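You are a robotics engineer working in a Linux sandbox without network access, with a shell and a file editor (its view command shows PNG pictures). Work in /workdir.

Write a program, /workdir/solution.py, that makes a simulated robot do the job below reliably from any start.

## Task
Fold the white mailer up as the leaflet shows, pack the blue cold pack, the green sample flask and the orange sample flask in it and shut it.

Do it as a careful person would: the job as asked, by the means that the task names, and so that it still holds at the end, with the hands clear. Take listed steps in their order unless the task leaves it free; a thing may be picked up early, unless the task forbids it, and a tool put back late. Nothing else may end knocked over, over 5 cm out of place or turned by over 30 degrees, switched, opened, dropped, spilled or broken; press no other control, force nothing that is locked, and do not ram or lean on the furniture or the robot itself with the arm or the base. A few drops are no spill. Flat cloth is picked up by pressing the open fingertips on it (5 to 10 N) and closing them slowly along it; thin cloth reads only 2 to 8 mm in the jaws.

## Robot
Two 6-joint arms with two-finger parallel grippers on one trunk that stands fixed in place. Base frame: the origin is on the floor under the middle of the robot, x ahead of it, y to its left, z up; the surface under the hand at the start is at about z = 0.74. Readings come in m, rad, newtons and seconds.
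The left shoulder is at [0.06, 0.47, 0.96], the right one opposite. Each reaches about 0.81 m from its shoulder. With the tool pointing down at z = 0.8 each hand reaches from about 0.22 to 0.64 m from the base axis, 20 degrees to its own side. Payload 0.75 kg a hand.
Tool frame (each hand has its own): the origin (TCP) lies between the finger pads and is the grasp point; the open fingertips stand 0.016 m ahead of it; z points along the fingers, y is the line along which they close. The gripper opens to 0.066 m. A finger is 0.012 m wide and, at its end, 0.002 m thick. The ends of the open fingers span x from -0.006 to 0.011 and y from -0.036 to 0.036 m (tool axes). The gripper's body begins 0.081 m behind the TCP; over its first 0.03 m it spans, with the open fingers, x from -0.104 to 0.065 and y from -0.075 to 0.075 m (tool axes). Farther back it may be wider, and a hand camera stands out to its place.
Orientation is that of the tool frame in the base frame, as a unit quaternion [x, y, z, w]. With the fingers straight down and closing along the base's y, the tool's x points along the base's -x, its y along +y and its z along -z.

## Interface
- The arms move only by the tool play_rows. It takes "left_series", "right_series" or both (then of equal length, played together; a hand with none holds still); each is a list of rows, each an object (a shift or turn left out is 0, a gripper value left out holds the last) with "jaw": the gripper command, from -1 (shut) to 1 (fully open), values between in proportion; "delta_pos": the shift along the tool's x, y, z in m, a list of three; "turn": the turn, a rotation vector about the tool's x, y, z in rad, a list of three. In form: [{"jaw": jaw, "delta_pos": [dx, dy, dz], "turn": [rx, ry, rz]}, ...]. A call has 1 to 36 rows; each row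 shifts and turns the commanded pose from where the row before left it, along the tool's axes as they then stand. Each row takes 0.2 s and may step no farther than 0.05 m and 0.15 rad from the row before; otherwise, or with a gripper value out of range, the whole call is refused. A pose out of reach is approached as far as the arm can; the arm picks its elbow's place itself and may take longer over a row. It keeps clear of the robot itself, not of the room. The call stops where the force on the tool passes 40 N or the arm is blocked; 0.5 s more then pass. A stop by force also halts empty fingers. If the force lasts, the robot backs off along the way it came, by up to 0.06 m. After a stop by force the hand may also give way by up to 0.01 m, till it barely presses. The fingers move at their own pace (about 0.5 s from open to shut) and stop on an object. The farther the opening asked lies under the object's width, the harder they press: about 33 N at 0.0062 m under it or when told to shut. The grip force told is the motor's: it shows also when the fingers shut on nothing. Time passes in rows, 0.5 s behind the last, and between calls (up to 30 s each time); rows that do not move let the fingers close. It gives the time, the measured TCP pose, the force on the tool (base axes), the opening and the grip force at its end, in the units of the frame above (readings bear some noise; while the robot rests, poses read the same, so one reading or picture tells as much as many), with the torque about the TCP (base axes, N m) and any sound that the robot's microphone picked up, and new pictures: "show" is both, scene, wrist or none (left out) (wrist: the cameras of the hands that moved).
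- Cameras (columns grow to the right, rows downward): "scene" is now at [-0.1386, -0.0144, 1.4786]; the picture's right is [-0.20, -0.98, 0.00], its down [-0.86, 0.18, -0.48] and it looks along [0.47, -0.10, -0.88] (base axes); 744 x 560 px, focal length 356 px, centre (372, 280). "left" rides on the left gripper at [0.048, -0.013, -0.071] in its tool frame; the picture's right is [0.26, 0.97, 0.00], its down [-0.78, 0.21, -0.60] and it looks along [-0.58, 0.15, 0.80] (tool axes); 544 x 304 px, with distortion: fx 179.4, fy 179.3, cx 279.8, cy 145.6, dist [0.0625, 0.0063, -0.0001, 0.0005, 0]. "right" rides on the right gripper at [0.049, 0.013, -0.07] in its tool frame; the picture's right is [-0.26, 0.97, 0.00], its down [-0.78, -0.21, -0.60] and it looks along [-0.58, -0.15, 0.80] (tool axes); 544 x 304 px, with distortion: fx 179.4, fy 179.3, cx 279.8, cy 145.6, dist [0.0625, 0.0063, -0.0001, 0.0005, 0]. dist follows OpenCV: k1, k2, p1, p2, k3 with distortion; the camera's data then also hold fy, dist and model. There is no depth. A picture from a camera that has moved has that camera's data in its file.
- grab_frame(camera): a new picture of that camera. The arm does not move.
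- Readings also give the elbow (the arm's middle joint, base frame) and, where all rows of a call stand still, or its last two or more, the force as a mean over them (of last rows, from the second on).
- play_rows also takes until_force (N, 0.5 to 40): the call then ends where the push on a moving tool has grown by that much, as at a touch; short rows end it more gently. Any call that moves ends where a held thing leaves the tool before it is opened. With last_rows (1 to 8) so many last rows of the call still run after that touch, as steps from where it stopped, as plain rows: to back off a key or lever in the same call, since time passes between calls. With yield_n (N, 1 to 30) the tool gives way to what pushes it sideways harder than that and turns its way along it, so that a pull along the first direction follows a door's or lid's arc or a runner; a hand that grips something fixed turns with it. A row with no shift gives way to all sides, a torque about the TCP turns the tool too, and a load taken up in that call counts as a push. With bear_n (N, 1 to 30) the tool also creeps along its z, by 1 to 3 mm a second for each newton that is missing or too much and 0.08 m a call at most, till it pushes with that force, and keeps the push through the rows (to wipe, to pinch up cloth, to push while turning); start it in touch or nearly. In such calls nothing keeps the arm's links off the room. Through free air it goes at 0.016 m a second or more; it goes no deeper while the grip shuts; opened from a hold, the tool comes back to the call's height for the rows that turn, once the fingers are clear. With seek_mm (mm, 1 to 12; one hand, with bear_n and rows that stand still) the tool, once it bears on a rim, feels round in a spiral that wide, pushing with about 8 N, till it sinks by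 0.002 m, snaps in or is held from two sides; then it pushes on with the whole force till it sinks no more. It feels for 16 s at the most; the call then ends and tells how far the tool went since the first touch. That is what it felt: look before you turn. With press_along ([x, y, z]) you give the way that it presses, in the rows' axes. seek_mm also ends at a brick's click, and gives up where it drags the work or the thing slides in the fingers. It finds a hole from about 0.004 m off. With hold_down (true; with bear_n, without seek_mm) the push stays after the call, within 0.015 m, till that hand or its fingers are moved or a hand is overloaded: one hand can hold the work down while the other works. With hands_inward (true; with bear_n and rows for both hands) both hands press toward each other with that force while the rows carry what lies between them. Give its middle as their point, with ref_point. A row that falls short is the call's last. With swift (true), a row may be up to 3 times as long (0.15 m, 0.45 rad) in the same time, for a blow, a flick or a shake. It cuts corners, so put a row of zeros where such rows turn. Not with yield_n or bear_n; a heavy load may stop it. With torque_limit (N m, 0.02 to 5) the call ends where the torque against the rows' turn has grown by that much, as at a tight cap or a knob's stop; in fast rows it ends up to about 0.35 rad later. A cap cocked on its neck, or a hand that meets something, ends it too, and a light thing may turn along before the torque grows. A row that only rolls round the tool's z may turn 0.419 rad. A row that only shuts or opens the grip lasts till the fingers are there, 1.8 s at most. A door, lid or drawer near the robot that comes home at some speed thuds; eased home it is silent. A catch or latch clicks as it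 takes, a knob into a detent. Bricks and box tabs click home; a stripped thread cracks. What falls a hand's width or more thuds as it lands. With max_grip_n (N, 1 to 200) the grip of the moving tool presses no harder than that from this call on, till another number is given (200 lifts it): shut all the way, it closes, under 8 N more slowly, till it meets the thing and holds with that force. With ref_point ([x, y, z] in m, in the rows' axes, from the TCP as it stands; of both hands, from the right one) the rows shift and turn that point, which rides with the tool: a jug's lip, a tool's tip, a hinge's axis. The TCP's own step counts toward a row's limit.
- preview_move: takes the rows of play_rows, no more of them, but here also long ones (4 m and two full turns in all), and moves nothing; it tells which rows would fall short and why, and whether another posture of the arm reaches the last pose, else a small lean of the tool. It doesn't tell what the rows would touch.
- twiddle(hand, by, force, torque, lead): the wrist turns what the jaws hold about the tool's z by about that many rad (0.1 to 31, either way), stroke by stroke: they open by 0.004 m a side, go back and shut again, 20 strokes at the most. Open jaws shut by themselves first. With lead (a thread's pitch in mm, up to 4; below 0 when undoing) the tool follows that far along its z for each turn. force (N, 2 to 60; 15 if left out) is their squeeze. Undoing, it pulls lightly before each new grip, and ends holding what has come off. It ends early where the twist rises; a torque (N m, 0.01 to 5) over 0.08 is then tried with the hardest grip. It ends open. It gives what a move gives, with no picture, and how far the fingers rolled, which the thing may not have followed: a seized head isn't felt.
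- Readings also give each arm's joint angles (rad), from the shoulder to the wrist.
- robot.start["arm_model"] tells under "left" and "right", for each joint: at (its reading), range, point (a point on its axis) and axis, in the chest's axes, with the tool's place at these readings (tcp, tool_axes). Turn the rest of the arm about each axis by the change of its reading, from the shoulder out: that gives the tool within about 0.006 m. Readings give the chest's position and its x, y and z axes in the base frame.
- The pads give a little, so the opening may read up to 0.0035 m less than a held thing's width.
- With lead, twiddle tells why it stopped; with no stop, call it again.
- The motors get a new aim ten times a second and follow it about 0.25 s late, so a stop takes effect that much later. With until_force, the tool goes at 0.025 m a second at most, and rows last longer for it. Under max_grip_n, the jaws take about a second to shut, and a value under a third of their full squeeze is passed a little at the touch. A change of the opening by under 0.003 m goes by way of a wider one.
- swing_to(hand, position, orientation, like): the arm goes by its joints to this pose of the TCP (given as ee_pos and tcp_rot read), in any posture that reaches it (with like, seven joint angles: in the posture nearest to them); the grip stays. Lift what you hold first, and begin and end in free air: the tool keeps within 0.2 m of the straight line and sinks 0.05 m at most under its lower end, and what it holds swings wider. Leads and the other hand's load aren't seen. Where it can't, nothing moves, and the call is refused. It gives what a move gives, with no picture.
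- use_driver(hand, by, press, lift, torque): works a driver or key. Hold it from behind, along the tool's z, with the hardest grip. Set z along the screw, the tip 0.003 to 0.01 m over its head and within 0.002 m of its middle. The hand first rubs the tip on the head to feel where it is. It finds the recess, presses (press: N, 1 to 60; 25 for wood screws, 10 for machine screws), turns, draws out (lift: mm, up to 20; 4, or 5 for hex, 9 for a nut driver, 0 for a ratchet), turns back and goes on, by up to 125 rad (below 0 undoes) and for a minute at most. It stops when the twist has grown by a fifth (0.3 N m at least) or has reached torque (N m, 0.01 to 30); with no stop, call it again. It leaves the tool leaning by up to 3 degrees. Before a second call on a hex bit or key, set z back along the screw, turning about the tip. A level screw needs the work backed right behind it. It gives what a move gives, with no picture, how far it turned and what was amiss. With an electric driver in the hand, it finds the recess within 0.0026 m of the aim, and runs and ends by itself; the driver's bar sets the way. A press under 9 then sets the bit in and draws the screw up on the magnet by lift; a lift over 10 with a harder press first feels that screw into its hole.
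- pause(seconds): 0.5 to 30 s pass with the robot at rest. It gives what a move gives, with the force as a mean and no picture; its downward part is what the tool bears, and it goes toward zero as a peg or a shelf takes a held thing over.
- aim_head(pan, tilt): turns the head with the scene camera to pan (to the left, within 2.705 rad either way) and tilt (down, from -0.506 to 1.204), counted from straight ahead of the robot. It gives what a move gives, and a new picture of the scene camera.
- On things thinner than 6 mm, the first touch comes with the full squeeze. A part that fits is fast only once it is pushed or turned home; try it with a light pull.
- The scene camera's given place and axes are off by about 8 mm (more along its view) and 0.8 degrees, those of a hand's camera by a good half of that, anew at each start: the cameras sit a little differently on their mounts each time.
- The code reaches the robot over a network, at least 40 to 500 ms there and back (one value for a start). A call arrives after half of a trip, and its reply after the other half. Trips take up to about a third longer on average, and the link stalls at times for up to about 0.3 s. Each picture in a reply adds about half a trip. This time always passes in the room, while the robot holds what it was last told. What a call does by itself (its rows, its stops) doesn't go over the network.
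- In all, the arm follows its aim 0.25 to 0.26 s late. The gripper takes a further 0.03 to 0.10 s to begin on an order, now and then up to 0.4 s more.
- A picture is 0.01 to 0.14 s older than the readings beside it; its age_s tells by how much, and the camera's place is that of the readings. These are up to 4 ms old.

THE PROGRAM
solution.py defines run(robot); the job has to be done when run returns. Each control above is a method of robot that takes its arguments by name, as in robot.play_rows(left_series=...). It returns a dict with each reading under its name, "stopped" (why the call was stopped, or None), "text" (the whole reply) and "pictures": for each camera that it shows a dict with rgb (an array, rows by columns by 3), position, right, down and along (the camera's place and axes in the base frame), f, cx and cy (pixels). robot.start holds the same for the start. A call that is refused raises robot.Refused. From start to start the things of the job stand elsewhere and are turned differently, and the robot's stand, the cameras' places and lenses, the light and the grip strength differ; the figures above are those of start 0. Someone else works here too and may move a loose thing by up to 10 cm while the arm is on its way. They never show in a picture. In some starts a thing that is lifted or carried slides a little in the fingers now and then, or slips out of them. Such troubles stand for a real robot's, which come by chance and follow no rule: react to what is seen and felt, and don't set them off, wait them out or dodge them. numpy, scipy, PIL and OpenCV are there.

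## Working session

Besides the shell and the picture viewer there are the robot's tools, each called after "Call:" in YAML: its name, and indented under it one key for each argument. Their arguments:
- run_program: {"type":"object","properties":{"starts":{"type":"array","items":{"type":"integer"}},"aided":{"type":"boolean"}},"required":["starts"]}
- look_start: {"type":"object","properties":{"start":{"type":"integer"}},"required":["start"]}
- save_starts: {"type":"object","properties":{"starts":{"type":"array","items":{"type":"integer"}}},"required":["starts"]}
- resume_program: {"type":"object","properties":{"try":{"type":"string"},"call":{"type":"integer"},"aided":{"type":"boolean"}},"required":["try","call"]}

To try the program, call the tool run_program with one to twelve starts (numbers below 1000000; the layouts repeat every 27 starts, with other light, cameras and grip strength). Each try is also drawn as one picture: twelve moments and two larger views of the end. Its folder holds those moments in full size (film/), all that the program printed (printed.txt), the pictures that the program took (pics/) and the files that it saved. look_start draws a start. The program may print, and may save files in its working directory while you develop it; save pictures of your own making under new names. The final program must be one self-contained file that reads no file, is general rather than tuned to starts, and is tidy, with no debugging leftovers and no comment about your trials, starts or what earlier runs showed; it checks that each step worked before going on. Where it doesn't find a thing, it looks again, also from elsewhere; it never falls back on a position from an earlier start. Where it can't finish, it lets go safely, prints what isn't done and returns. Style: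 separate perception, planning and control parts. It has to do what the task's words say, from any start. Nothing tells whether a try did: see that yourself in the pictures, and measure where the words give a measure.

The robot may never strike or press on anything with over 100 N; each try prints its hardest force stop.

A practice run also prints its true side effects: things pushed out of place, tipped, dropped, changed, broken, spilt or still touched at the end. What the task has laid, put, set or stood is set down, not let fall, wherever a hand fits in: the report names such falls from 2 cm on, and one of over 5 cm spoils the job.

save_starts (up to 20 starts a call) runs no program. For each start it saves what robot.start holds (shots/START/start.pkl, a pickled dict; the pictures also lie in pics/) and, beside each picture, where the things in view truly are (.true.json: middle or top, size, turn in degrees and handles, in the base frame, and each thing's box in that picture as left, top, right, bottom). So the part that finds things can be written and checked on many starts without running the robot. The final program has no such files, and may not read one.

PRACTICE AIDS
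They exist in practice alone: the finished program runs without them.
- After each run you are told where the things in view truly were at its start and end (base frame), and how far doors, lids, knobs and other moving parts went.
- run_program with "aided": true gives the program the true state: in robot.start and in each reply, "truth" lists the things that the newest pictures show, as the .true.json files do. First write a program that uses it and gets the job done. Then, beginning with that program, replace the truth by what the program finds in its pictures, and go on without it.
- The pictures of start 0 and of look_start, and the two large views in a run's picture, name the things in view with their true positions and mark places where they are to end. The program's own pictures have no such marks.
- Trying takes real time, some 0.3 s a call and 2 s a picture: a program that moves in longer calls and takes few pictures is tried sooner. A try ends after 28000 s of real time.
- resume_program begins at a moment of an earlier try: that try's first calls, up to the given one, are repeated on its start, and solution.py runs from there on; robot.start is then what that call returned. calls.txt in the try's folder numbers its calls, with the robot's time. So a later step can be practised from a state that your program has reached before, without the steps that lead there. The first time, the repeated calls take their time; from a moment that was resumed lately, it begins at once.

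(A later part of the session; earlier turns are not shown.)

Call:
run_program:
  starts: [2050,2057,2058,2059,2060,2061,2062,2063,2064,2065,2066,2067]
  aided: true

```text
start 2050: the program ran to its end; ended at 846 s after 455 calls; force stops 0; side effects: none; picture: runs/126_start2050/film.png
truly, at the start (base frame, m): white mailer middle [0.281, -0.241, 0.741], turned -109.0 degrees; blue cold pack middle [0.377, 0.101, 0.748], turned 2.0 degrees; white mailer inside top [0.285, -0.243, 0.743], turned -109.0 degrees; green sample flask middle [0.468, -0.009, 0.749], turned -90.0 degrees; orange sample flask middle [0.555, -0.482, 0.749], turned -68.0 degrees; white mailer left inner wall middle [0.349, -0.041, 0.741], turned to 0.0 degrees (shut 90.0, open 0.0); white mailer right back ear middle [0.334, -0.382, 0.741], turned to 0.0 degrees (shut 90.0, open 0.0); white mailer left wall top middle [0.336, -0.079, 0.741], turned to 0.0 degrees (shut 90.0, open 0.0); white mailer right lid wing middle [0.426, -0.407, 0.741], turned to 0.0 degrees (shut 90.0, open 0.0); white mailer right wall top middle [0.226, -0.404, 0.741], turned to 0.0 degrees (shut 90.0, open 0.0); white mailer right outer wall middle [0.239, -0.365, 0.741], turned to -0.0 degrees (shut 90.0, open 0.0); white mailer left outer wall middle [0.323, -0.117, 0.741], turned to -0.0 degrees (shut 90.0, open 0.0); white mailer right inner wall middle [0.213, -0.442, 0.741], turned to 0.0 degrees (shut 90.0, open 0.0); white mailer left front ear middle [0.228, -0.101, 0.741], turned to -0.0 degrees (shut 90.0, open 0.0); white mailer left back ear middle [0.409, -0.162, 0.741], turned to 0.0 degrees (shut 90.0, open 0.0); white mailer back wall middle [0.372, -0.273, 0.741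], turned to -0.0 degrees (shut 90.0, open 0.0)
truly, at the end (base frame, m): white mailer middle [0.36, -0.087, 0.741], turned -91.0 degrees; blue cold pack middle [0.358, -0.111, 0.751], turned 0.0 degrees; green sample flask middle [0.366, -0.057, 0.752], turned 0.0 degrees; yellow cream spout middle [0.291, 0.262, 0.76], turned -55.0 degrees; white mailer left wall top middle [0.361, 0.004, 0.816], turned to 91.9 degrees (shut 90.0, open 0.0); white mailer left inner wall middle [0.361, 0.0, 0.779], turned to 87.5 degrees (shut 90.0, open 0.0); milk tank middle [0.515, 0.245, 0.782], turned -90.0 degrees; white mailer right wall top middle [0.359, -0.177, 0.816], turned to 90.4 degrees (shut 90.0, open 0.0); orange float middle [0.325, 0.415, 0.75], turned -90.0 degrees; white mailer lid middle [0.36, -0.087, 0.814], turned to 91.3 degrees (shut 90.0, open 0.0); white mailer right outer wall middle [0.359, -0.18, 0.779], turned to 89.6 degrees (shut 90.0, open 0.0); white mailer right inner wall middle [0.359, -0.173, 0.78], turned to 89.0 degrees (shut 90.0, open 0.0); white mailer right lid wing middle [0.361, -0.166, 0.786], turned to 94.9 degrees (shut 90.0, open 0.0); white mailer tuck flap middle [0.304, -0.086, 0.778], turned to 88.3 degrees (shut 90.0, open 0.0); white mailer front wall middle [0.298, -0.086, 0.779], turned to 84.5 degrees (shut 90.0, open 0.0); blue float chamber middle [0.47, 0.415, 0.758], turned -90.0 degrees
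truly, parts that move: white mailer left inner wall turns from 90 (shut) to 0 (open) degrees: 0 at the start, 0 to 110.3 on the way, 87.5 at the end; white mailer right back ear turns from 90 (shut) to 0 (open) degrees: 0 at the start, -70.6 to 156 on the way, 89.5 at the end; white mailer left wall top turns from 90 (shut) to 0 (open) degrees: 0 at the start, -0.2 to 98.7 on the way, 91.9 at the end; white mailer right lid wing turns from 90 (shut) to 0 (open) degrees: 0 at the start, -11.1 to 172 on the way, 94.9 at the end; white mailer right wall top turns from 90 (shut) to 0 (open) degrees: 0 at the start, -0.2 to 96.5 on the way, 90.4 at the end; white mailer right outer wall turns from 90 (shut) to 0 (open) degrees: -0 at the start, -0.1 to 90.3 on the way, 89.6 at the end; white mailer left outer wall turns from 90 (shut) to 0 (open) degrees: -0 at the start, -0.8 to 90.3 on the way, 89.6 at the end; white mailer right inner wall turns from 90 (shut) to 0 (open) degrees: 0 at the start, -0.1 to 110.3 on the way, 89 at the end

start 2057: the program ran to its end; ended at 785 s after 467 calls; force stops 0; side effects: none; picture: runs/126_start2057/film.png
truly, at the start (base frame, m): white mailer middle [0.253, -0.186, 0.741], turned -77.0 degrees; blue cold pack middle [0.399, 0.07, 0.748], turned -16.0 degrees; white mailer inside top [0.257, -0.185, 0.743], turned -77.0 degrees; green sample flask middle [0.589, 0.01, 0.749], turned -73.0 degrees; orange sample flask middle [0.438, -0.397, 0.749], turned -132.0 degrees; white mailer left back ear middle [0.321, -0.052, 0.741], turned to 0.0 degrees (shut 90.0, open 0.0); white mailer left wall top middle [0.216, -0.018, 0.741], turned to 0.0 degrees (shut 90.0, open 0.0); white mailer left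 outer wall middle [0.225, -0.058, 0.741], turned to -0.0 degrees (shut 90.0, open 0.0); white mailer left inner wall middle [0.207, 0.021, 0.741], turned to 0.0 degrees (shut 90.0, open 0.0); white mailer left lid wing middle [0.416, -0.037, 0.741], turned to 0.0 degrees (shut 90.0, open 0.0); white mailer back wall middle [0.348, -0.165, 0.741], turned to -0.0 degrees (shut 90.0, open 0.0); white mailer lid middle [0.44, -0.145, 0.741], turned to -0.0 degrees (shut 90.0, open 0.0); white mailer right back ear middle [0.371, -0.279, 0.741], turned to 0.0 degrees (shut 90.0, open 0.0); white mailer right lid wing middle [0.464, -0.252, 0.741], turned to 0.0 degrees (shut 90.0, open 0.0); white mailer right wall top middle [0.29, -0.354, 0.741], turned to 0.0 degrees (shut 90.0, open 0.0); white mailer right outer wall middle [0.282, -0.314, 0.741], turned to -0.0 degrees (shut 90.0, open 0.0)
truly, at the end (base frame, m): white mailer middle [0.355, -0.086, 0.741], turned -93.0 degrees; green sample flask middle [0.365, -0.058, 0.752], turned -2.0 degrees; yellow cream spout middle [0.291, 0.262, 0.76], turned -55.0 degrees; white mailer left wall top middle [0.359, 0.004, 0.816], turned to 92.7 degrees (shut 90.0, open 0.0); milk tank middle [0.515, 0.245, 0.782], turned -90.0 degrees; white mailer left inner wall middle [0.359, 0.0, 0.779], turned to 86.8 degrees (shut 90.0, open 0.0); white mailer right wall top middle [0.351, -0.176, 0.817], turned to 89.9 degrees (shut 90.0, open 0.0); orange float middle [0.325, 0.415, 0.75], turned -90.0 degrees; brass bowl nut middle [0.215, 0.4, 0.746], turned -180.0 degrees; white mailer right outer wall middle [0.351, -0.179, 0.779], turned to 89.6 degrees (shut 90.0, open 0.0); white mailer right inner wall middle [0.351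, -0.172, 0.78], turned to 89.5 degrees (shut 90.0, open 0.0); white mailer lid middle [0.359, -0.086, 0.814], turned to 94.4 degrees (shut 90.0, open 0.0); white mailer right lid wing middle [0.357, -0.166, 0.786], turned to 94.4 degrees (shut 90.0, open 0.0); blue float chamber middle [0.47, 0.415, 0.758], turned -90.0 degrees; white mailer tuck flap middle [0.301, -0.084, 0.778], turned to 84.8 degrees (shut 90.0, open 0.0); white mailer front wall middle [0.293, -0.083, 0.779], turned to 84.6 degrees (shut 90.0, open 0.0)
truly, parts that move: white mailer left back ear turns from 90 (shut) to 0 (open) degrees: 0 at the start, -68.9 to 143.6 on the way, 89.5 at the end; white mailer left wall top turns from 90 (shut) to 0 (open) degrees: 0 at the start, -1.1 to 98.3 on the way, 92.7 at the end; white mailer left outer wall turns from 90 (shut) to 0 (open) degrees: -0 at the start, -0.4 to 90.4 on the way, 89.6 at the end; white mailer left inner wall turns from 90 (shut) to 0 (open) degrees: 0 at the start, 0 to 109.9 on the way, 86.8 at the end; white mailer left lid wing turns from 90 (shut) to 0 (open) degrees: 0 at the start, -8.3 to 172 on the way, 94.4 at the end; white mailer back wall turns from 90 (shut) to 0 (open) degrees: -0 at the start, -1 to 160 on the way, 87.9 at the end; white mailer lid turns from 90 (shut) to 0 (open) degrees: -0 at the start, -22.9 to 94.5 on the way, 94.4 at the end; white mailer right back ear turns from 90 (shut) to 0 (open) degrees: 0 at the start, -68.9 to 151.9 on the way, 89.5 at the end

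start 2058: the program ran to its end; ended at 667 s after 450 calls; force stops 0; side effects: none; picture: runs/126_start2058/film.png
truly, at the start (base frame, m): white mailer middle [0.263, -0.204, 0.741], turned -91.0 degrees; blue cold pack middle [0.353, 0.103, 0.748], turned -2.0 degrees; white mailer inside top [0.267, -0.204, 0.743], turned -91.0 degrees; green sample flask middle [0.52, 0.022, 0.749], turned -88.0 degrees; orange sample flask middle [0.414, -0.417, 0.749], turned -76.0 degrees; white mailer right back ear middle [0.355, -0.322, 0.741], turned to 0.0 degrees (shut 90.0, open 0.0); white mailer right wall top middle [0.259, -0.375, 0.741], turned to 0.0 degrees (shut 90.0, open 0.0); white mailer right outer wall middle [0.26, -0.335, 0.741], turned to -0.0 degrees (shut 90.0, open 0.0); white mailer right inner wall middle [0.258, -0.416, 0.741], turned to 0.0 degrees (shut 90.0, open 0.0); white mailer right lid wing middle [0.451, -0.318, 0.741], turned to 0.0 degrees (shut 90.0, open 0.0); white mailer back wall middle [0.359, -0.206, 0.741], turned to -0.0 degrees (shut 90.0, open 0.0); white mailer lid middle [0.454, -0.208, 0.741], turned to -0.0 degrees (shut 90.0, open 0.0); white mailer left inner wall middle [0.268, 0.008, 0.741], turned to 0.0 degrees (shut 90.0, open 0.0); white mailer left wall top middle [0.267, -0.032, 0.741], turned to 0.0 degrees (shut 90.0, open 0.0); white mailer left outer wall middle [0.266, -0.073, 0.741], turned to -0.0 degrees (shut 90.0, open 0.0); white mailer left back ear middle [0.36, -0.089, 0.741], turned to 0.0 degrees (shut 90.0, open 0.0)
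truly, at the end (base frame, m): white mailer middle [0.352, -0.082, 0.741], turned -91.0 degrees; white mailer inside top [0.356, -0.082, 0.743], turned -91.0 degrees; green sample flask middle [0.36, -0.051, 0.752], turned -2.0 degrees; yellow cream spout middle [0.291, 0.262, 0.76], turned -55.0 degrees; white mailer left wall top middle [0.354, 0.008, 0.816], turned to 92.6 degrees (shut 90.0, open 0.0); white mailer left outer wall middle [0.354, 0.011, 0.779], turned to 89.6 degrees (shut 90.0, open 0.0); milk tank middle [0.515, 0.245, 0.782], turned -90.0 degrees; white mailer left inner wall middle [0.354, 0.004, 0.779], turned to 86.9 degrees (shut 90.0, open 0.0); white mailer left back ear middle [0.388, 0.007, 0.779], turned to 89.5 degrees (shut 90.0, open 0.0); orange float middle [0.325, 0.415, 0.75], turned -90.0 degrees; white mailer right wall top middle [0.35, -0.172, 0.817], turned to 90.1 degrees (shut 90.0, open 0.0); brass bowl nut middle [0.215, 0.4, 0.746], turned -180.0 degrees; white mailer right outer wall middle [0.35, -0.176, 0.779], turned to 89.6 degrees (shut 90.0, open 0.0); white mailer lid middle [0.357, -0.082, 0.814], turned to 95.1 degrees (shut 90.0, open 0.0); white mailer right inner wall middle [0.35, -0.169, 0.78], turned to 89.3 degrees (shut 90.0, open 0.0); white mailer right lid wing middle [0.357, -0.163, 0.786], turned to 93.0 degrees (shut 90.0, open 0.0)
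truly, parts that move: white mailer right back ear turns from 90 (shut) to 0 (open) degrees: 0 at the start, -62 to 150.9 on the way, 89.5 at the end; white mailer right wall top turns from 90 (shut) to 0 (open) degrees: 0 at the start, -0.2 to 94.6 on the way, 90.1 at the end; white mailer right outer wall turns from 90 (shut) to 0 (open) degrees: -0 at the start, -0.1 to 90.3 on the way, 89.6 at the end; white mailer right inner wall turns from 90 (shut) to 0 (open) degrees: 0 at the start, -0.1 to 110.6 on the way, 89.3 at the end; white mailer right lid wing turns from 90 (shut) to 0 (open) degrees: 0 at the start, 0 to 172 on the way, 93 at the end; white mailer back wall turns from 90 (shut) to 0 (open) degrees: -0 at the start, -1.1 to 158.2 on the way, 87.2 at the end; white mailer lid turns from 90 (shut) to 0 (open) degrees: -0 at the start, -15 to 95.1 on the way, 95.1 at the end; white mailer left inner wall turns from 90 (shut) to 0 (open) degrees: 0 at the start, -0.4 to 110.2 on the way, 86.9 at the end

start 2059: the program ran to its end; ended at 816 s after 469 calls; force stops 0; side effects: none; picture: runs/126_start2059/film.png
truly, at the start (base frame, m): white mailer middle [0.264, -0.211, 0.741], turned -109.0 degrees; blue cold pack middle [0.34, 0.108, 0.748], turned 8.0 degrees; white mailer inside top [0.268, -0.212, 0.743], turned -109.0 degrees; green sample flask middle [0.528, -0.074, 0.749], turned -98.0 degrees; orange sample flask middle [0.514, -0.454, 0.749], turned -75.0 degrees; white mailer left inner wall middle [0.332, -0.01, 0.741], turned to 0.0 degrees (shut 90.0, open 0.0); white mailer left wall top middle [0.319, -0.048, 0.741], turned to 0.0 degrees (shut 90.0, open 0.0); white mailer left outer wall middle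 [0.306, -0.087, 0.741], turned to -0.0 degrees (shut 90.0, open 0.0); white mailer left front ear middle [0.211, -0.07, 0.741], turned to -0.0 degrees (shut 90.0, open 0.0); white mailer right lid wing middle [0.41, -0.376, 0.741], turned to 0.0 degrees (shut 90.0, open 0.0); white mailer left back ear middle [0.392, -0.131, 0.741], turned to 0.0 degrees (shut 90.0, open 0.0); white mailer right back ear middle [0.317, -0.352, 0.741], turned to 0.0 degrees (shut 90.0, open 0.0); white mailer front wall middle [0.173, -0.18, 0.741], turned to -0.0 degrees (shut 90.0, open 0.0); white mailer lid middle [0.446, -0.272, 0.741], turned to -0.0 degrees (shut 90.0, open 0.0); white mailer tuck flap middle [0.532, -0.301, 0.741], turned to -0.0 degrees (shut 90.0, open 0.0); white mailer right wall top middle [0.21, -0.374, 0.741], turned to 0.0 degrees (shut 90.0, open 0.0)
truly, at the end (base frame, m): white mailer middle [0.366, -0.086, 0.741], turned -91.0 degrees; white mailer inside top [0.37, -0.086, 0.743], turned -91.0 degrees; green sample flask middle [0.367, -0.056, 0.752], turned -2.0 degrees; yellow cream spout middle [0.291, 0.262, 0.76], turned -55.0 degrees; white mailer left wall top middle [0.368, 0.004, 0.816], turned to 90.4 degrees (shut 90.0, open 0.0); white mailer left outer wall middle [0.368, 0.007, 0.779], turned to 89.6 degrees (shut 90.0, open 0.0); milk tank middle [0.515, 0.245, 0.782], turned -90.0 degrees; white mailer left inner wall middle [0.367, 0.0, 0.78], turned to 89.1 degrees (shut 90.0, open 0.0); white mailer right wall top middle [0.364, -0.176, 0.817], turned to 88.4 degrees (shut 90.0, open 0.0); orange float middle [0.325, 0.415, 0.75], turned -90.0 degrees; brass bowl nut middle [0.215, 0.4, 0.746], turned 180.0 degrees; white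 mailer lid middle [0.366, -0.086, 0.814], turned to 91.3 degrees (shut 90.0, open 0.0); white mailer right outer wall middle [0.364, -0.18, 0.779], turned to 89.6 degrees (shut 90.0, open 0.0); white mailer right inner wall middle [0.364, -0.173, 0.78], turned to 91.1 degrees (shut 90.0, open 0.0); white mailer right lid wing middle [0.366, -0.166, 0.786], turned to 94.6 degrees (shut 90.0, open 0.0); blue float chamber middle [0.47, 0.415, 0.758], turned -90.0 degrees
truly, parts that move: white mailer left inner wall turns from 90 (shut) to 0 (open) degrees: 0 at the start, 0 to 110.5 on the way, 89.1 at the end; white mailer left wall top turns from 90 (shut) to 0 (open) degrees: 0 at the start, -1.3 to 97.7 on the way, 90.4 at the end; white mailer left outer wall turns from 90 (shut) to 0 (open) degrees: -0 at the start, -0.7 to 90.3 on the way, 89.6 at the end; white mailer left front ear turns from 90 (shut) to 0 (open) degrees: -0 at the start, -0 to 153.2 on the way, 89.5 at the end; white mailer right lid wing turns from 90 (shut) to 0 (open) degrees: 0 at the start, -4.1 to 172 on the way, 94.6 at the end; white mailer left back ear turns from 90 (shut) to 0 (open) degrees: 0 at the start, -74.3 to 139.8 on the way, 89.5 at the end; white mailer right back ear turns from 90 (shut) to 0 (open) degrees: 0 at the start, -74.3 to 159.2 on the way, 89.5 at the end; white mailer front wall turns from 90 (shut) to 0 (open) degrees: -0 at the start, -0 to 91.2 on the way, 84.2 at the end

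start 2060: the program ran to its end; ended at 810 s after 452 calls; force stops 0; side effects: none; picture: runs/126_start2060/film.png
truly, at the start (base frame, m): white mailer middle [0.316, -0.193, 0.741], turned -90.0 degrees; blue cold pack middle [0.401, 0.081, 0.748], turned -8.0 degrees; white mailer inside top [0.32, -0.193, 0.743], turned -90.0 degrees; green sample flask middle [0.533, 0.053, 0.749], turned -84.0 degrees; orange sample flask middle [0.6, -0.402, 0.749], turned -77.0 degrees; white mailer left inner wall middle [0.315, 0.019, 0.741], turned to 0.0 degrees (shut 90.0, open 0.0); white mailer left wall top middle [0.315, -0.021, 0.741], turned to 0.0 degrees (shut 90.0, open 0.0); white mailer left outer wall middle [0.316, -0.062, 0.741], turned to -0.0 degrees (shut 90.0, open 0.0); white mailer left front ear middle [0.221, -0.077, 0.741], turned to -0.0 degrees (shut 90.0, open 0.0); white mailer left back ear middle [0.411, -0.076, 0.741], turned to 0.0 degrees (shut 90.0, open 0.0); white mailer front wall middle [0.22, -0.193, 0.741], turned to -0.0 degrees (shut 90.0, open 0.0); white mailer back wall middle [0.413, -0.192, 0.741], turned to -0.0 degrees (shut 90.0, open 0.0); white mailer left lid wing middle [0.507, -0.081, 0.741], turned to 0.0 degrees (shut 90.0, open 0.0); white mailer right back ear middle [0.412, -0.309, 0.741], turned to 0.0 degrees (shut 90.0, open 0.0); white mailer right wall top middle [0.318, -0.365, 0.741], turned to 0.0 degrees (shut 90.0, open 0.0); white mailer right outer wall middle [0.317, -0.324, 0.741], turned to -0.0 degrees (shut 90.0, open 0.0)
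truly, at the end (base frame, m): white mailer middle [0.355, -0.084, 0.741], turned -91.0 degrees; green sample flask middle [0.36, -0.053, 0.752], turned -1.0 degrees; yellow cream spout middle [0.291, 0.262, 0.76], turned -55.0 degrees; white mailer left wall top middle [0.357, 0.006, 0.817], turned to 90.1 degrees (shut 90.0, open 0.0); white mailer left outer wall middle [0.357, 0.01, 0.779], turned to 89.6 degrees (shut 90.0, open 0.0); white mailer left inner wall middle [0.357, 0.003, 0.78], turned to 89.4 degrees (shut 90.0, open 0.0); milk tank middle [0.515, 0.245, 0.782], turned -90.0 degrees; white mailer right wall top middle [0.353, -0.174, 0.817], turned to 89.0 degrees (shut 90.0, open 0.0); orange float middle [0.325, 0.415, 0.75], turned -90.0 degrees; brass bowl nut middle [0.215, 0.4, 0.746], turned -180.0 degrees; white mailer lid middle [0.357, -0.084, 0.814], turned to 92.8 degrees (shut 90.0, open 0.0); white mailer right outer wall middle [0.353, -0.177, 0.779], turned to 89.6 degrees (shut 90.0, open 0.0); white mailer right inner wall middle [0.353, -0.17, 0.78], turned to 90.4 degrees (shut 90.0, open 0.0); white mailer right lid wing middle [0.357, -0.163, 0.786], turned to 94.9 degrees (shut 90.0, open 0.0); blue float chamber middle [0.47, 0.415, 0.758], turned -90.0 degrees; white mailer tuck flap middle [0.299, -0.083, 0.778], turned to 86.6 degrees (shut 90.0, open 0.0)
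truly, parts that move: white mailer left inner wall turns from 90 (shut) to 0 (open) degrees: 0 at the start, 0 to 110.3 on the way, 89.4 at the end; white mailer left wall top turns from 90 (shut) to 0 (open) degrees: 0 at the start, -0.6 to 98.1 on the way, 90.1 at the end; white mailer left outer wall turns from 90 (shut) to 0 (open) degrees: -0 at the start, -0.4 to 90.4 on the way, 89.6 at the end; white mailer left front ear turns from 90 (shut) to 0 (open) degrees: -0 at the start, -0 to 149.5 on the way, 89.5 at the end; white mailer left back ear turns from 90 (shut) to 0 (open) degrees: 0 at the start, -73.8 to 139.1 on the way, 89.5 at the end; white mailer front wall turns from 90 (shut) to 0 (open) degrees: -0 at the start, -0 to 91 on the way, 84.1 at the end; white mailer back wall turns from 90 (shut) to 0 (open) degrees: -0 at the start, -0.3 to 161.4 on the way, 89.5 at the end; white mailer left lid wing turns from 90 (shut) to 0 (open) degrees: 0 at the start, -5.6 to 172 on the way, 94.7 at the end

start 2061: the program ran to its end; ended at 687 s after 451 calls; force stops 0; side effects: none; picture: runs/126_start2061/film.png
truly, at the start (base frame, m): white mailer middle [0.305, -0.211, 0.741], turned -81.0 degrees; blue cold pack middle [0.386, 0.087, 0.748], turned -21.0 degrees; white mailer inside top [0.309, -0.211, 0.743], turned -81.0 degrees; green sample flask middle [0.511, 0.048, 0.749], turned -105.0 degrees; orange sample flask middle [0.444, -0.449, 0.749], turned -114.0 degrees; white mailer right back ear middle [0.417, -0.312, 0.741], turned to 0.0 degrees (shut 90.0, open 0.0); white mailer left inner wall middle [0.273, -0.002, 0.741], turned to 0.0 degrees (shut 90.0, open 0.0); white mailer left wall top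 middle [0.279, -0.042, 0.741], turned to 0.0 degrees (shut 90.0, open 0.0); white mailer right wall top middle [0.331, -0.381, 0.741], turned to 0.0 degrees (shut 90.0, open 0.0); white mailer left back ear middle [0.381, -0.082, 0.741], turned to 0.0 degrees (shut 90.0, open 0.0); white mailer right inner wall middle [0.337, -0.421, 0.741], turned to 0.0 degrees (shut 90.0, open 0.0); white mailer right outer wall middle [0.325, -0.341, 0.741], turned to -0.0 degrees (shut 90.0, open 0.0); white mailer left outer wall middle [0.285, -0.082, 0.741], turned to -0.0 degrees (shut 90.0, open 0.0); white mailer right lid wing middle [0.511, -0.291, 0.741], turned to 0.0 degrees (shut 90.0, open 0.0); white mailer left lid wing middle [0.477, -0.074, 0.741], turned to 0.0 degrees (shut 90.0, open 0.0); white mailer back wall middle [0.401, -0.197, 0.741], turned to -0.0 degrees (shut 90.0, open 0.0)
truly, at the end (base frame, m): white mailer middle [0.354, -0.081, 0.741], turned -91.0 degrees; green sample flask middle [0.355, -0.052, 0.752], turned 0.0 degrees; yellow cream spout middle [0.291, 0.262, 0.76], turned -55.0 degrees; white mailer left wall top middle [0.354, 0.009, 0.816], turned to 92.7 degrees (shut 90.0, open 0.0); white mailer left outer wall middle [0.354, 0.012, 0.779], turned to 89.6 degrees (shut 90.0, open 0.0); white mailer left inner wall middle [0.354, 0.005, 0.779], turned to 86.7 degrees (shut 90.0, open 0.0); milk tank middle [0.515, 0.245, 0.782], turned -90.0 degrees; orange float middle [0.325, 0.415, 0.75], turned -90.0 degrees; white mailer right wall top middle [0.353, -0.171, 0.816], turned to 91.1 degrees (shut 90.0, open 0.0); brass bowl nut middle [0.215, 0.4, 0.746], turned -180.0 degrees; white mailer lid middle [0.358, -0.081, 0.814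], turned to 94.3 degrees (shut 90.0, open 0.0); white mailer right outer wall middle [0.353, -0.175, 0.779], turned to 89.6 degrees (shut 90.0, open 0.0); white mailer right inner wall middle [0.353, -0.167, 0.779], turned to 88.4 degrees (shut 90.0, open 0.0); white mailer right lid wing middle [0.359, -0.161, 0.786], turned to 93.5 degrees (shut 90.0, open 0.0); white mailer tuck flap middle [0.299, -0.081, 0.778], turned to 84.9 degrees (shut 90.0, open 0.0); white mailer front wall middle [0.291, -0.08, 0.779], turned to 84.6 degrees (shut 90.0, open 0.0)
truly, parts that move: white mailer right back ear turns from 90 (shut) to 0 (open) degrees: 0 at the start, -64.1 to 151.6 on the way, 89.5 at the end; white mailer left inner wall turns from 90 (shut) to 0 (open) degrees: 0 at the start, -0.2 to 110.2 on the way, 86.7 at the end; white mailer left wall top turns from 90 (shut) to 0 (open) degrees: 0 at the start, -0.3 to 98.3 on the way, 92.7 at the end; white mailer right wall top turns from 90 (shut) to 0 (open) degrees: 0 at the start, -0.2 to 96.2 on the way, 91.1 at the end; white mailer left back ear turns from 90 (shut) to 0 (open) degrees: 0 at the start, -64.1 to 135.6 on the way, 89.5 at the end; white mailer right inner wall turns from 90 (shut) to 0 (open) degrees: 0 at the start, -0.2 to 111.1 on the way, 88.4 at the end; white mailer right outer wall turns from 90 (shut) to 0 (open) degrees: -0 at the start, -0.1 to 90.3 on the way, 89.6 at the end; white mailer left outer wall turns from 90 (shut) to 0 (open) degrees: -0 at the start, -0.3 to 90.3 on the way, 89.6 at the end

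start 2062: the program ran to its end; ended at 707 s after 472 calls; force stops 0; side effects: none; picture: runs/126_start2062/film.png
truly, at the start (base frame, m): white mailer middle [0.267, -0.203, 0.741], turned -111.0 degrees; blue cold pack middle [0.404, 0.1, 0.748], turned -4.0 degrees; white mailer inside top [0.271, -0.205, 0.743], turned -111.0 degrees; green sample flask middle [0.524, -0.016, 0.749], turned -99.0 degrees; orange sample flask middle [0.52, -0.485, 0.749], turned -129.0 degrees; white mailer right lid wing middle [0.406, -0.374, 0.741], turned to 0.0 degrees (shut 90.0, open 0.0); white mailer right back ear middle [0.314, -0.346, 0.741], turned to 0.0 degrees (shut 90.0, open 0.0); white mailer left inner wall middle [0.343, -0.005, 0.741], turned to 0.0 degrees (shut 90.0, open 0.0); white mailer lid middle [0.446, -0.272, 0.741], turned to -0.0 degrees (shut 90.0, open 0.0); white mailer left wall top middle [0.328, -0.043, 0.741], turned to 0.0 degrees (shut 90.0, open 0.0); white mailer tuck flap middle [0.531, -0.305, 0.741], turned to -0.0 degrees (shut 90.0, open 0.0); white mailer left outer wall middle [0.314, -0.081, 0.741], turned to -0.0 degrees (shut 90.0, open 0.0); white mailer back wall middle [0.357, -0.238, 0.741], turned to -0.0 degrees (shut 90.0, open 0.0); white mailer left front ear middle [0.22, -0.06, 0.741], turned to -0.0 degrees (shut 90.0, open 0.0); white mailer left back ear middle [0.397, -0.129, 0.741], turned to 0.0 degrees (shut 90.0, open 0.0); white mailer right outer wall middle [0.22, -0.325, 0.741], turned to -0.0 degrees (shut 90.0, open 0.0)
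truly, at the end (base frame, m): white mailer middle [0.356, -0.083, 0.741], turned -91.0 degrees; blue cold pack middle [0.355, -0.118, 0.751], turned -4.0 degrees; green sample flask middle [0.359, -0.051, 0.752], turned -3.0 degrees; yellow cream spout middle [0.291, 0.262, 0.76], turned -55.0 degrees; white mailer left wall top middle [0.358, 0.007, 0.816], turned to 92.4 degrees (shut 90.0, open 0.0); white mailer left outer wall middle [0.358, 0.01, 0.779], turned to 89.6 degrees (shut 90.0, open 0.0); white mailer left inner wall middle [0.358, 0.003, 0.779], turned to 87.0 degrees (shut 90.0, open 0.0); milk tank middle [0.515, 0.245, 0.782], turned -90.0 degrees; orange float middle [0.325, 0.415, 0.75], turned -90.0 degrees; white mailer right wall top middle [0.354, -0.173, 0.816], turned to 91.0 degrees (shut 90.0, open 0.0); brass bowl nut middle [0.215, 0.4, 0.746], turned -180.0 degrees; white mailer lid middle [0.357, -0.083, 0.814], turned to 92.1 degrees (shut 90.0, open 0.0); white mailer right outer wall middle [0.354, -0.177, 0.779], turned to 89.6 degrees (shut 90.0, open 0.0); white mailer right inner wall middle [0.354, -0.17, 0.779], turned to 88.5 degrees (shut 90.0, open 0.0); white mailer right lid wing middle [0.357, -0.164, 0.786], turned to 93.4 degrees (shut 90.0, open 0.0); blue float chamber middle [0.47, 0.415, 0.758], turned -90.0 degrees
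truly, parts that move: white mailer right lid wing turns from 90 (shut) to 0 (open) degrees: 0 at the start, -9.6 to 172 on the way, 93.4 at the end; white mailer right back ear turns from 90 (shut) to 0 (open) degrees: 0 at the start, -72.2 to 160.3 on the way, 89.5 at the end; white mailer left inner wall turns from 90 (shut) to 0 (open) degrees: 0 at the start, 0 to 110.3 on the way, 87 at the end; white mailer lid turns from 90 (shut) to 0 (open) degrees: -0 at the start, -27.6 to 92.1 on the way, 92.1 at the end; white mailer left wall top turns from 90 (shut) to 0 (open) degrees: 0 at the start, -0.9 to 98.1 on the way, 92.4 at the end; white mailer tuck flap turns from 90 (shut) to 0 (open) degrees: -0 at the start, -0 to 115.2 on the way, 87.4 at the end; white mailer left outer wall turns from 90 (shut) to 0 (open) degrees: -0 at the start, -0.5 to 90.3 on the way, 89.6 at the end; white mailer back wall turns from 90 (shut) to 0 (open) degrees: -0 at the start, -0.4 to 161 on the way, 90.2 at the end

start 2063: the program ran to its end; ended at 743 s after 466 calls; force stops 0; side effects: none; picture: runs/126_start2063/film.png
truly, at the start (base frame, m): white mailer middle [0.284, -0.203, 0.741], turned -80.0 degrees; blue cold pack middle [0.348, 0.092, 0.748], turned -22.0 degrees; white mailer inside top [0.288, -0.203, 0.743], turned -80.0 degrees; green sample flask middle [0.458, 0.056, 0.749], turned -54.0 degrees; orange sample flask middle [0.501, -0.424, 0.749], turned -112.0 degrees; white mailer left inner wall middle [0.248, 0.006, 0.741], turned to 0.0 degrees (shut 90.0, open 0.0); white mailer left back ear middle [0.358, -0.073, 0.741], turned to 0.0 degrees (shut 90.0, open 0.0); white mailer left wall top middle [0.255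, -0.034, 0.741], turned to 0.0 degrees (shut 90.0, open 0.0); white mailer left lid wing middle [0.454, -0.063, 0.741], turned to 0.0 degrees (shut 90.0, open 0.0); white mailer right outer wall middle [0.306, -0.332, 0.741], turned to -0.0 degrees (shut 90.0, open 0.0); white mailer left outer wall middle [0.262, -0.074, 0.741], turned to -0.0 degrees (shut 90.0, open 0.0); white mailer right back ear middle [0.397, -0.302, 0.741], turned to 0.0 degrees (shut 90.0, open 0.0); white mailer right wall top middle [0.313, -0.373, 0.741], turned to 0.0 degrees (shut 90.0, open 0.0); white mailer right inner wall middle [0.32, -0.412, 0.741], turned to 0.0 degrees (shut 90.0, open 0.0); white mailer back wall middle [0.379, -0.187, 0.741], turned to -0.0 degrees (shut 90.0, open 0.0); white mailer right front ear middle [0.21, -0.334, 0.741], turned to -0.0 degrees (shut 90.0, open 0.0)
truly, at the end (base frame, m): white mailer middle [0.361, -0.088, 0.741], turned -91.0 degrees; white mailer inside top [0.365, -0.088, 0.743], turned -91.0 degrees; green sample flask middle [0.367, -0.057, 0.752], turned -2.0 degrees; orange sample flask middle [0.367, -0.109, 0.769], turned -2.0 degrees; yellow cream spout middle [0.291, 0.262, 0.76], turned -55.0 degrees; white mailer left wall top middle [0.362, 0.002, 0.816], turned to 92.3 degrees (shut 90.0, open 0.0); white mailer left outer wall middle [0.362, 0.005, 0.779], turned to 89.6 degrees (shut 90.0, open 0.0); milk tank middle [0.515, 0.245, 0.782], turned -90.0 degrees; white mailer left inner wall middle [0.362, -0.002, 0.779], turned to 87.2 degrees (shut 90.0, open 0.0); white mailer right wall top middle [0.359, -0.179, 0.816], turned to 90.9 degrees (shut 90.0, open 0.0); orange float middle [0.325, 0.415, 0.75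], turned -90.0 degrees; brass bowl nut middle [0.215, 0.4, 0.746], turned -180.0 degrees; white mailer right outer wall middle [0.359, -0.182, 0.779], turned to 89.6 degrees (shut 90.0, open 0.0); white mailer lid middle [0.363, -0.088, 0.814], turned to 92.9 degrees (shut 90.0, open 0.0); white mailer right inner wall middle [0.359, -0.175, 0.779], turned to 88.6 degrees (shut 90.0, open 0.0); white mailer right lid wing middle [0.363, -0.169, 0.786], turned to 93.7 degrees (shut 90.0, open 0.0)
truly, parts that move: white mailer left inner wall turns from 90 (shut) to 0 (open) degrees: 0 at the start, 0 to 110.5 on the way, 87.2 at the end; white mailer left back ear turns from 90 (shut) to 0 (open) degrees: 0 at the start, -69.4 to 136.3 on the way, 89.5 at the end; white mailer left wall top turns from 90 (shut) to 0 (open) degrees: 0 at the start, -1.2 to 99.2 on the way, 92.3 at the end; white mailer left lid wing turns from 90 (shut) to 0 (open) degrees: 0 at the start, -9.9 to 172 on the way, 94.1 at the end; white mailer right outer wall turns from 90 (shut) to 0 (open) degrees: -0 at the start, -0.1 to 90.3 on the way, 89.6 at the end; white mailer left outer wall turns from 90 (shut) to 0 (open) degrees: -0 at the start, -0.4 to 90.3 on the way, 89.6 at the end; white mailer right back ear turns from 90 (shut) to 0 (open) degrees: 0 at the start, -69.4 to 154.5 on the way, 89.5 at the end; white mailer right wall top turns from 90 (shut) to 0 (open) degrees: 0 at the start, -0.2 to 96.3 on the way, 90.9 at the end

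start 2064: the program ran to its end; ended at 751 s after 454 calls; force stops 0; side effects: none; picture: runs/126_start2064/film.png
truly, at the start (base frame, m): white mailer middle [0.283, -0.229, 0.741], turned -101.0 degrees; blue cold pack middle [0.413, 0.09, 0.748], turned 28.0 degrees; white mailer inside top [0.287, -0.229, 0.743], turned -101.0 degrees; green sample flask middle [0.537, 0.027, 0.749], turned -93.0 degrees; orange sample flask middle [0.542, -0.462, 0.749], turned -80.0 degrees; white mailer left inner wall middle [0.322, -0.02, 0.741], turned to 0.0 degrees (shut 90.0, open 0.0); white mailer right back ear middle [0.355, -0.361, 0.741], turned to 0.0 degrees (shut 90.0, open 0.0); white mailer left wall top middle [0.315, -0.06, 0.741], turned to 0.0 degrees (shut 90.0, open 0.0); white mailer right wall top middle [0.251, -0.397, 0.741], turned to 0.0 degrees (shut 90.0, open 0.0); white mailer right outer wall middle [0.258, -0.357, 0.741], turned to -0.0 degrees (shut 90.0, open 0.0); white mailer right inner wall middle [0.243, -0.437, 0.741], turned to 0.0 degrees (shut 90.0, open 0.0); white mailer left outer wall middle [0.307, -0.1, 0.741], turned to -0.0 degrees (shut 90.0, open 0.0); white mailer right lid wing middle [0.45, -0.372, 0.741], turned to 0.0 degrees (shut 90.0, open 0.0); white mailer left back ear middle [0.398, -0.132, 0.741], turned to 0.0 degrees (shut 90.0, open 0.0); white mailer left front ear middle [0.211, -0.096, 0.741], turned to -0.0 degrees (shut 90.0, open 0.0); white mailer back wall middle [0.378, -0.247, 0.741], turned to -0.0 degrees (shut 90.0, open 0.0)
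truly, at the end (base frame, m): white mailer middle [0.361, -0.084, 0.741], turned -91.0 degrees; green sample flask middle [0.362, -0.054, 0.752], turned -1.0 degrees; yellow cream spout middle [0.291, 0.262, 0.76], turned -55.0 degrees; white mailer left wall top middle [0.362, 0.006, 0.816], turned to 92.0 degrees (shut 90.0, open 0.0); white mailer left outer wall middle [0.362, 0.01, 0.779], turned to 89.6 degrees (shut 90.0, open 0.0); milk tank middle [0.515, 0.245, 0.782], turned -90.0 degrees; white mailer left back ear middle [0.394, 0.006, 0.777], turned to 89.5 degrees (shut 90.0, open 0.0); white mailer right wall top middle [0.36, -0.174, 0.816], turned to 90.4 degrees (shut 90.0, open 0.0); orange float middle [0.325, 0.415, 0.75], turned -90.0 degrees; brass bowl nut middle [0.215, 0.4, 0.746], turned -180.0 degrees; white mailer right outer wall middle [0.36, -0.177, 0.779], turned to 89.6 degrees (shut 90.0, open 0.0); white mailer lid middle [0.362, -0.084, 0.814], turned to 91.6 degrees (shut 90.0, open 0.0); white mailer right inner wall middle [0.36, -0.17, 0.78], turned to 89.0 degrees (shut 90.0, open 0.0); white mailer right lid wing middle [0.362, -0.164, 0.786], turned to 94.4 degrees (shut 90.0, open 0.0); blue float chamber middle [0.47, 0.415, 0.758], turned -90.0 degrees; white mailer front wall middle [0.298, -0.083, 0.779], turned to 84.5 degrees (shut 90.0, open 0.0)
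truly, parts that move: white mailer left inner wall turns from 90 (shut) to 0 (open) degrees: 0 at the start, 0 to 108.9 on the way, 87.4 at the end; white mailer right back ear turns from 90 (shut) to 0 (open) degrees: 0 at the start, -70.2 to 157.3 on the way, 89.5 at the end; white mailer left wall top turns from 90 (shut) to 0 (open) degrees: 0 at the start, -0.9 to 97.8 on the way, 92 at the end; white mailer right wall top turns from 90 (shut) to 0 (open) degrees: 0 at the start, -0.2 to 96.4 on the way, 90.4 at the end; white mailer right outer wall turns from 90 (shut) to 0 (open) degrees: -0 at the start, -0.1 to 90.3 on the way, 89.6 at the end; white mailer right inner wall turns from 90 (shut) to 0 (open) degrees: 0 at the start, -0.2 to 109 on the way, 89 at the end; white mailer left outer wall turns from 90 (shut) to 0 (open) degrees: -0 at the start, -1 to 90.3 on the way, 89.6 at the end; white mailer right lid wing turns from 90 (shut) to 0 (open) degrees: 0 at the start, -10.9 to 172 on the way, 94.4 at the end

start 2065: the program ran to its end; ended at 737 s after 448 calls; force stops 0; side effects: none; picture: runs/126_start2065/film.png
truly, at the start (base frame, m): white mailer middle [0.295, -0.243, 0.741], turned -92.0 degrees; blue cold pack middle [0.355, 0.093, 0.748], turned 11.0 degrees; white mailer inside top [0.299, -0.243, 0.743], turned -92.0 degrees; green sample flask middle [0.508, -0.024, 0.749], turned -65.0 degrees; orange sample flask middle [0.545, -0.453, 0.749], turned -124.0 degrees; white mailer left inner wall middle [0.303, -0.031, 0.741], turned to 0.0 degrees (shut 90.0, open 0.0); white mailer left wall top middle [0.301, -0.071, 0.741], turned to 0.0 degrees (shut 90.0, open 0.0); white mailer left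 outer wall middle [0.3, -0.112, 0.741], turned to -0.0 degrees (shut 90.0, open 0.0); white mailer right back ear middle [0.386, -0.362, 0.741], turned to 0.0 degrees (shut 90.0, open 0.0); white mailer right outer wall middle [0.291, -0.374, 0.741], turned to -0.0 degrees (shut 90.0, open 0.0); white mailer left front ear middle [0.204, -0.123, 0.741], turned to -0.0 degrees (shut 90.0, open 0.0); white mailer right wall top middle [0.289, -0.414, 0.741], turned to 0.0 degrees (shut 90.0, open 0.0); white mailer left back ear middle [0.394, -0.13, 0.741], turned to 0.0 degrees (shut 90.0, open 0.0); white mailer back wall middle [0.392, -0.246, 0.741], turned to -0.0 degrees (shut 90.0, open 0.0); white mailer right inner wall middle [0.288, -0.455, 0.741], turned to 0.0 degrees (shut 90.0, open 0.0); white mailer right lid wing middle [0.482, -0.359, 0.741], turned to 0.0 degrees (shut 90.0, open 0.0)
truly, at the end (base frame, m): blue cold pack middle [0.347, -0.121, 0.751], turned -4.0 degrees; yellow cream spout middle [0.291, 0.262, 0.76], turned -55.0 degrees; white mailer left wall top middle [0.357, 0.006, 0.816], turned to 91.8 degrees (shut 90.0, open 0.0); white mailer left outer wall middle [0.357, 0.009, 0.779], turned to 89.6 degrees (shut 90.0, open 0.0); white mailer left inner wall middle [0.356, 0.002, 0.779], turned to 87.6 degrees (shut 90.0, open 0.0); milk tank middle [0.515, 0.245, 0.782], turned -90.0 degrees; orange float middle [0.325, 0.415, 0.75], turned -90.0 degrees; white mailer right wall top middle [0.348, -0.175, 0.817], turned to 89.1 degrees (shut 90.0, open 0.0); brass bowl nut middle [0.215, 0.4, 0.746], turned -180.0 degrees; white mailer right outer wall middle [0.348, -0.178, 0.779], turned to 89.6 degrees (shut 90.0, open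 0.0); white mailer lid middle [0.357, -0.085, 0.814], turned to 94.4 degrees (shut 90.0, open 0.0); white mailer right inner wall middle [0.348, -0.171, 0.78], turned to 90.3 degrees (shut 90.0, open 0.0); white mailer right lid wing middle [0.354, -0.165, 0.786], turned to 94.0 degrees (shut 90.0, open 0.0); blue float chamber middle [0.47, 0.415, 0.758], turned -90.0 degrees; white mailer front wall middle [0.29, -0.082, 0.779], turned to 84.5 degrees (shut 90.0, open 0.0); white mailer tuck flap middle [0.298, -0.082, 0.778], turned to 84.9 degrees (shut 90.0, open 0.0)
truly, parts that move: white mailer left inner wall turns from 90 (shut) to 0 (open) degrees: 0 at the start, -0.6 to 108.6 on the way, 87.6 at the end; white mailer left wall top turns from 90 (shut) to 0 (open) degrees: 0 at the start, -1.1 to 98.2 on the way, 91.8 at the end; white mailer left outer wall turns from 90 (shut) to 0 (open) degrees: -0 at the start, -0.9 to 90.3 on the way, 89.6 at the end; white mailer right back ear turns from 90 (shut) to 0 (open) degrees: 0 at the start, -72.2 to 153.8 on the way, 89.5 at the end; white mailer right outer wall turns from 90 (shut) to 0 (open) degrees: -0 at the start, -0.2 to 90.3 on the way, 89.6 at the end; white mailer left front ear turns from 90 (shut) to 0 (open) degrees: -0 at the start, -0.2 to 162.2 on the way, 89.5 at the end; white mailer right wall top turns from 90 (shut) to 0 (open) degrees: 0 at the start, -0.1 to 95.6 on the way, 89.1 at the end; white mailer left back ear turns from 90 (shut) to 0 (open) degrees: 0 at the start, -72.2 to 142.8 on the way, 89.5 at the end

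start 2066: the program ran to its end; ended at 674 s after 449 calls; force stops 0; side effects: none; picture: runs/126_start2066/film.png
truly, at the start (base frame, m): white mailer middle [0.305, -0.209, 0.741], turned -90.0 degrees; blue cold pack middle [0.378, 0.101, 0.748], turned -3.0 degrees; white mailer inside top [0.309, -0.209, 0.743], turned -90.0 degrees; green sample flask middle [0.512, 0.029, 0.749], turned -82.0 degrees; orange sample flask middle [0.556, -0.465, 0.749], turned -121.0 degrees; white mailer right inner wall middle [0.305, -0.421, 0.741], turned to 0.0 degrees (shut 90.0, open 0.0); white mailer right wall top middle [0.305, -0.381, 0.741], turned to 0.0 degrees (shut 90.0, open 0.0); white mailer left inner wall middle [0.305, 0.003, 0.741], turned to 0.0 degrees (shut 90.0, open 0.0); white mailer right back ear middle [0.4, -0.326, 0.741], turned to 0.0 degrees (shut 90.0, open 0.0); white mailer right outer wall middle [0.305, -0.34, 0.741], turned to -0.0 degrees (shut 90.0, open 0.0); white mailer left wall top middle [0.305, -0.037, 0.741], turned to 0.0 degrees (shut 90.0, open 0.0); white mailer left outer wall middle [0.305, -0.078, 0.741], turned to -0.0 degrees (shut 90.0, open 0.0); white mailer right lid wing middle [0.496, -0.319, 0.741], turned to 0.0 degrees (shut 90.0, open 0.0); white mailer left front ear middle [0.21, -0.092, 0.741], turned to -0.0 degrees (shut 90.0, open 0.0); white mailer left back ear middle [0.4, -0.093, 0.741], turned to 0.0 degrees (shut 90.0, open 0.0); white mailer right front ear middle [0.21, -0.325, 0.741], turned to -0.0 degrees (shut 90.0, open 0.0)
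truly, at the end (base frame, m): white mailer middle [0.361, -0.084, 0.741], turned -91.0 degrees; white mailer inside top [0.365, -0.084, 0.743], turned -91.0 degrees; green sample flask middle [0.363, -0.056, 0.752], turned 1.0 degrees; yellow cream spout middle [0.291, 0.262, 0.76], turned -55.0 degrees; white mailer left wall top middle [0.362, 0.006, 0.817], turned to 89.3 degrees (shut 90.0, open 0.0); milk tank middle [0.515, 0.245, 0.782], turned -90.0 degrees; white mailer left outer wall middle [0.362, 0.009, 0.779], turned to 89.6 degrees (shut 90.0, open 0.0); orange float middle [0.325, 0.415, 0.75], turned -90.0 degrees; white mailer right wall top middle [0.36, -0.175, 0.817], turned to 86.4 degrees (shut 90.0, open 0.0); brass bowl nut middle [0.215, 0.4, 0.746], turned 180.0 degrees; white mailer right outer wall middle [0.36, -0.178, 0.779], turned to 89.6 degrees (shut 90.0, open 0.0); white mailer lid middle [0.368, -0.084, 0.814], turned to 96.4 degrees (shut 90.0, open 0.0); white mailer right back ear middle [0.395, -0.175, 0.779], turned to 89.5 degrees (shut 90.0, open 0.0); white mailer right inner wall middle [0.36, -0.171, 0.78], turned to 93.1 degrees (shut 90.0, open 0.0); white mailer right lid wing middle [0.369, -0.165, 0.786], turned to 93.2 degrees (shut 90.0, open 0.0); blue float chamber middle [0.47, 0.415, 0.758], turned -90.0 degrees
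truly, parts that move: white mailer right inner wall turns from 90 (shut) to 0 (open) degrees: 0 at the start, -0.2 to 110.4 on the way, 93.1 at the end; white mailer right wall top turns from 90 (shut) to 0 (open) degrees: 0 at the start, -0.3 to 92.7 on the way, 86.4 at the end; white mailer left inner wall turns from 90 (shut) to 0 (open) degrees: 0 at the start, 0 to 109.6 on the way, 90.2 at the end; white mailer right back ear turns from 90 (shut) to 0 (open) degrees: 0 at the start, -69.8 to 148.2 on the way, 89.5 at the end; white mailer right outer wall turns from 90 (shut) to 0 (open) degrees: -0 at the start, -0 to 90.5 on the way, 89.6 at the end; white mailer left wall top turns from 90 (shut) to 0 (open) degrees: 0 at the start, -0.4 to 92.8 on the way, 89.3 at the end; white mailer left outer wall turns from 90 (shut) to 0 (open) degrees: -0 at the start, -1.3 to 90.4 on the way, 89.6 at the end; white mailer right lid wing turns from 90 (shut) to 0 (open) degrees: 0 at the start, -7.8 to 172 on the way, 93.2 at the end

start 2067: the program ran to its end; ended at 787 s after 455 calls; force stops 0; side effects: none; picture: runs/126_start2067/film.png
truly, at the start (base frame, m): white mailer middle [0.259, -0.212, 0.741], turned -75.0 degrees; blue cold pack middle [0.411, 0.067, 0.748], turned -23.0 degrees; white mailer inside top [0.263, -0.211, 0.743], turned -75.0 degrees; green sample flask middle [0.589, 0.0, 0.749], turned -82.0 degrees; orange sample flask middle [0.558, -0.398, 0.749], turned -108.0 degrees; black tank stopper middle [0.307, 0.704, 0.801], turned -90.0 degrees; bowl base middle [0.435, 0.705, 0.784], turned -90.0 degrees; black sealing ring middle [0.23, 0.592, 0.756], turned -90.0 degrees; bowl hood middle [0.54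, 0.71, 0.77], turned -90.0 degrees; white mailer right outer wall middle [0.292, -0.339, 0.741], turned to -0.0 degrees (shut 90.0, open 0.0); white mailer right wall top middle [0.302, -0.379, 0.741], turned to 0.0 degrees (shut 90.0, open 0.0); white mailer right back ear middle [0.38, -0.301, 0.741], turned to 0.0 degrees (shut 90.0, open 0.0); ring rest middle [0.23, 0.592, 0.747], turned -90.0 degrees; white mailer right inner wall middle [0.312, -0.417, 0.741], turned to 0.0 degrees (shut 90.0, open 0.0); blue float chamber middle [0.47, 0.415, 0.758], turned -90.0 degrees; orange float middle [0.325, 0.415, 0.75], turned -90.0 degrees
truly, at the end (base frame, m): white mailer middle [0.362, -0.084, 0.741], turned -90.0 degrees; green sample flask middle [0.366, -0.054, 0.752], turned 1.0 degrees; orange sample flask middle [0.366, -0.107, 0.769], turned 1.0 degrees; yellow cream spout middle [0.291, 0.262, 0.76], turned -55.0 degrees; white mailer left wall top middle [0.363, 0.006, 0.816], turned to 92.4 degrees (shut 90.0, open 0.0); white mailer left outer wall middle [0.363, 0.01, 0.779], turned to 89.6 degrees (shut 90.0, open 0.0); milk tank middle [0.515, 0.245, 0.782], turned -90.0 degrees; white mailer left inner wall middle [0.363, 0.003, 0.779], turned to 87.1 degrees (shut 90.0, open 0.0); white mailer right wall top middle [0.362, -0.174, 0.816], turned to 91.2 degrees (shut 90.0, open 0.0); orange float middle [0.325, 0.415, 0.75], turned -90.0 degrees; brass bowl nut middle [0.215, 0.4, 0.746], turned -180.0 degrees; white mailer lid middle [0.364, -0.084, 0.814], turned to 92.0 degrees (shut 90.0, open 0.0); white mailer right outer wall middle [0.362, -0.177, 0.779], turned to 89.6 degrees (shut 90.0, open 0.0); white mailer right inner wall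 middle [0.362, -0.17, 0.779], turned to 88.3 degrees (shut 90.0, open 0.0); white mailer right lid wing middle [0.365, -0.164, 0.786], turned to 94.7 degrees (shut 90.0, open 0.0); blue float chamber middle [0.47, 0.415, 0.758], turned -90.0 degrees
truly, parts that move: white mailer right outer wall turns from 90 (shut) to 0 (open) degrees: -0 at the start, -0 to 90.3 on the way, 89.6 at the end; white mailer right wall top turns from 90 (shut) to 0 (open) degrees: 0 at the start, -0.2 to 95.9 on the way, 91.2 at the end; white mailer right back ear turns from 90 (shut) to 0 (open) degrees: 0 at the start, -72.1 to 153.7 on the way, 89.5 at the end; white mailer right inner wall turns from 90 (shut) to 0 (open) degrees: 0 at the start, -0.2 to 109.7 on the way, 88.3 at the end; white mailer right front ear turns from 90 (shut) to 0 (open) degrees: -0 at the start, -0 to 152.9 on the way, 89.5 at the end; white mailer back wall turns from 90 (shut) to 0 (open) degrees: -0 at the start, -1 to 160.9 on the way, 90.3 at the end; white mailer right lid wing turns from 90 (shut) to 0 (open) degrees: 0 at the start, -9.9 to 172 on the way, 94.7 at the end; white mailer lid turns from 90 (shut) to 0 (open) degrees: -0 at the start, -25.8 to 92 on the way, 92 at the end
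```

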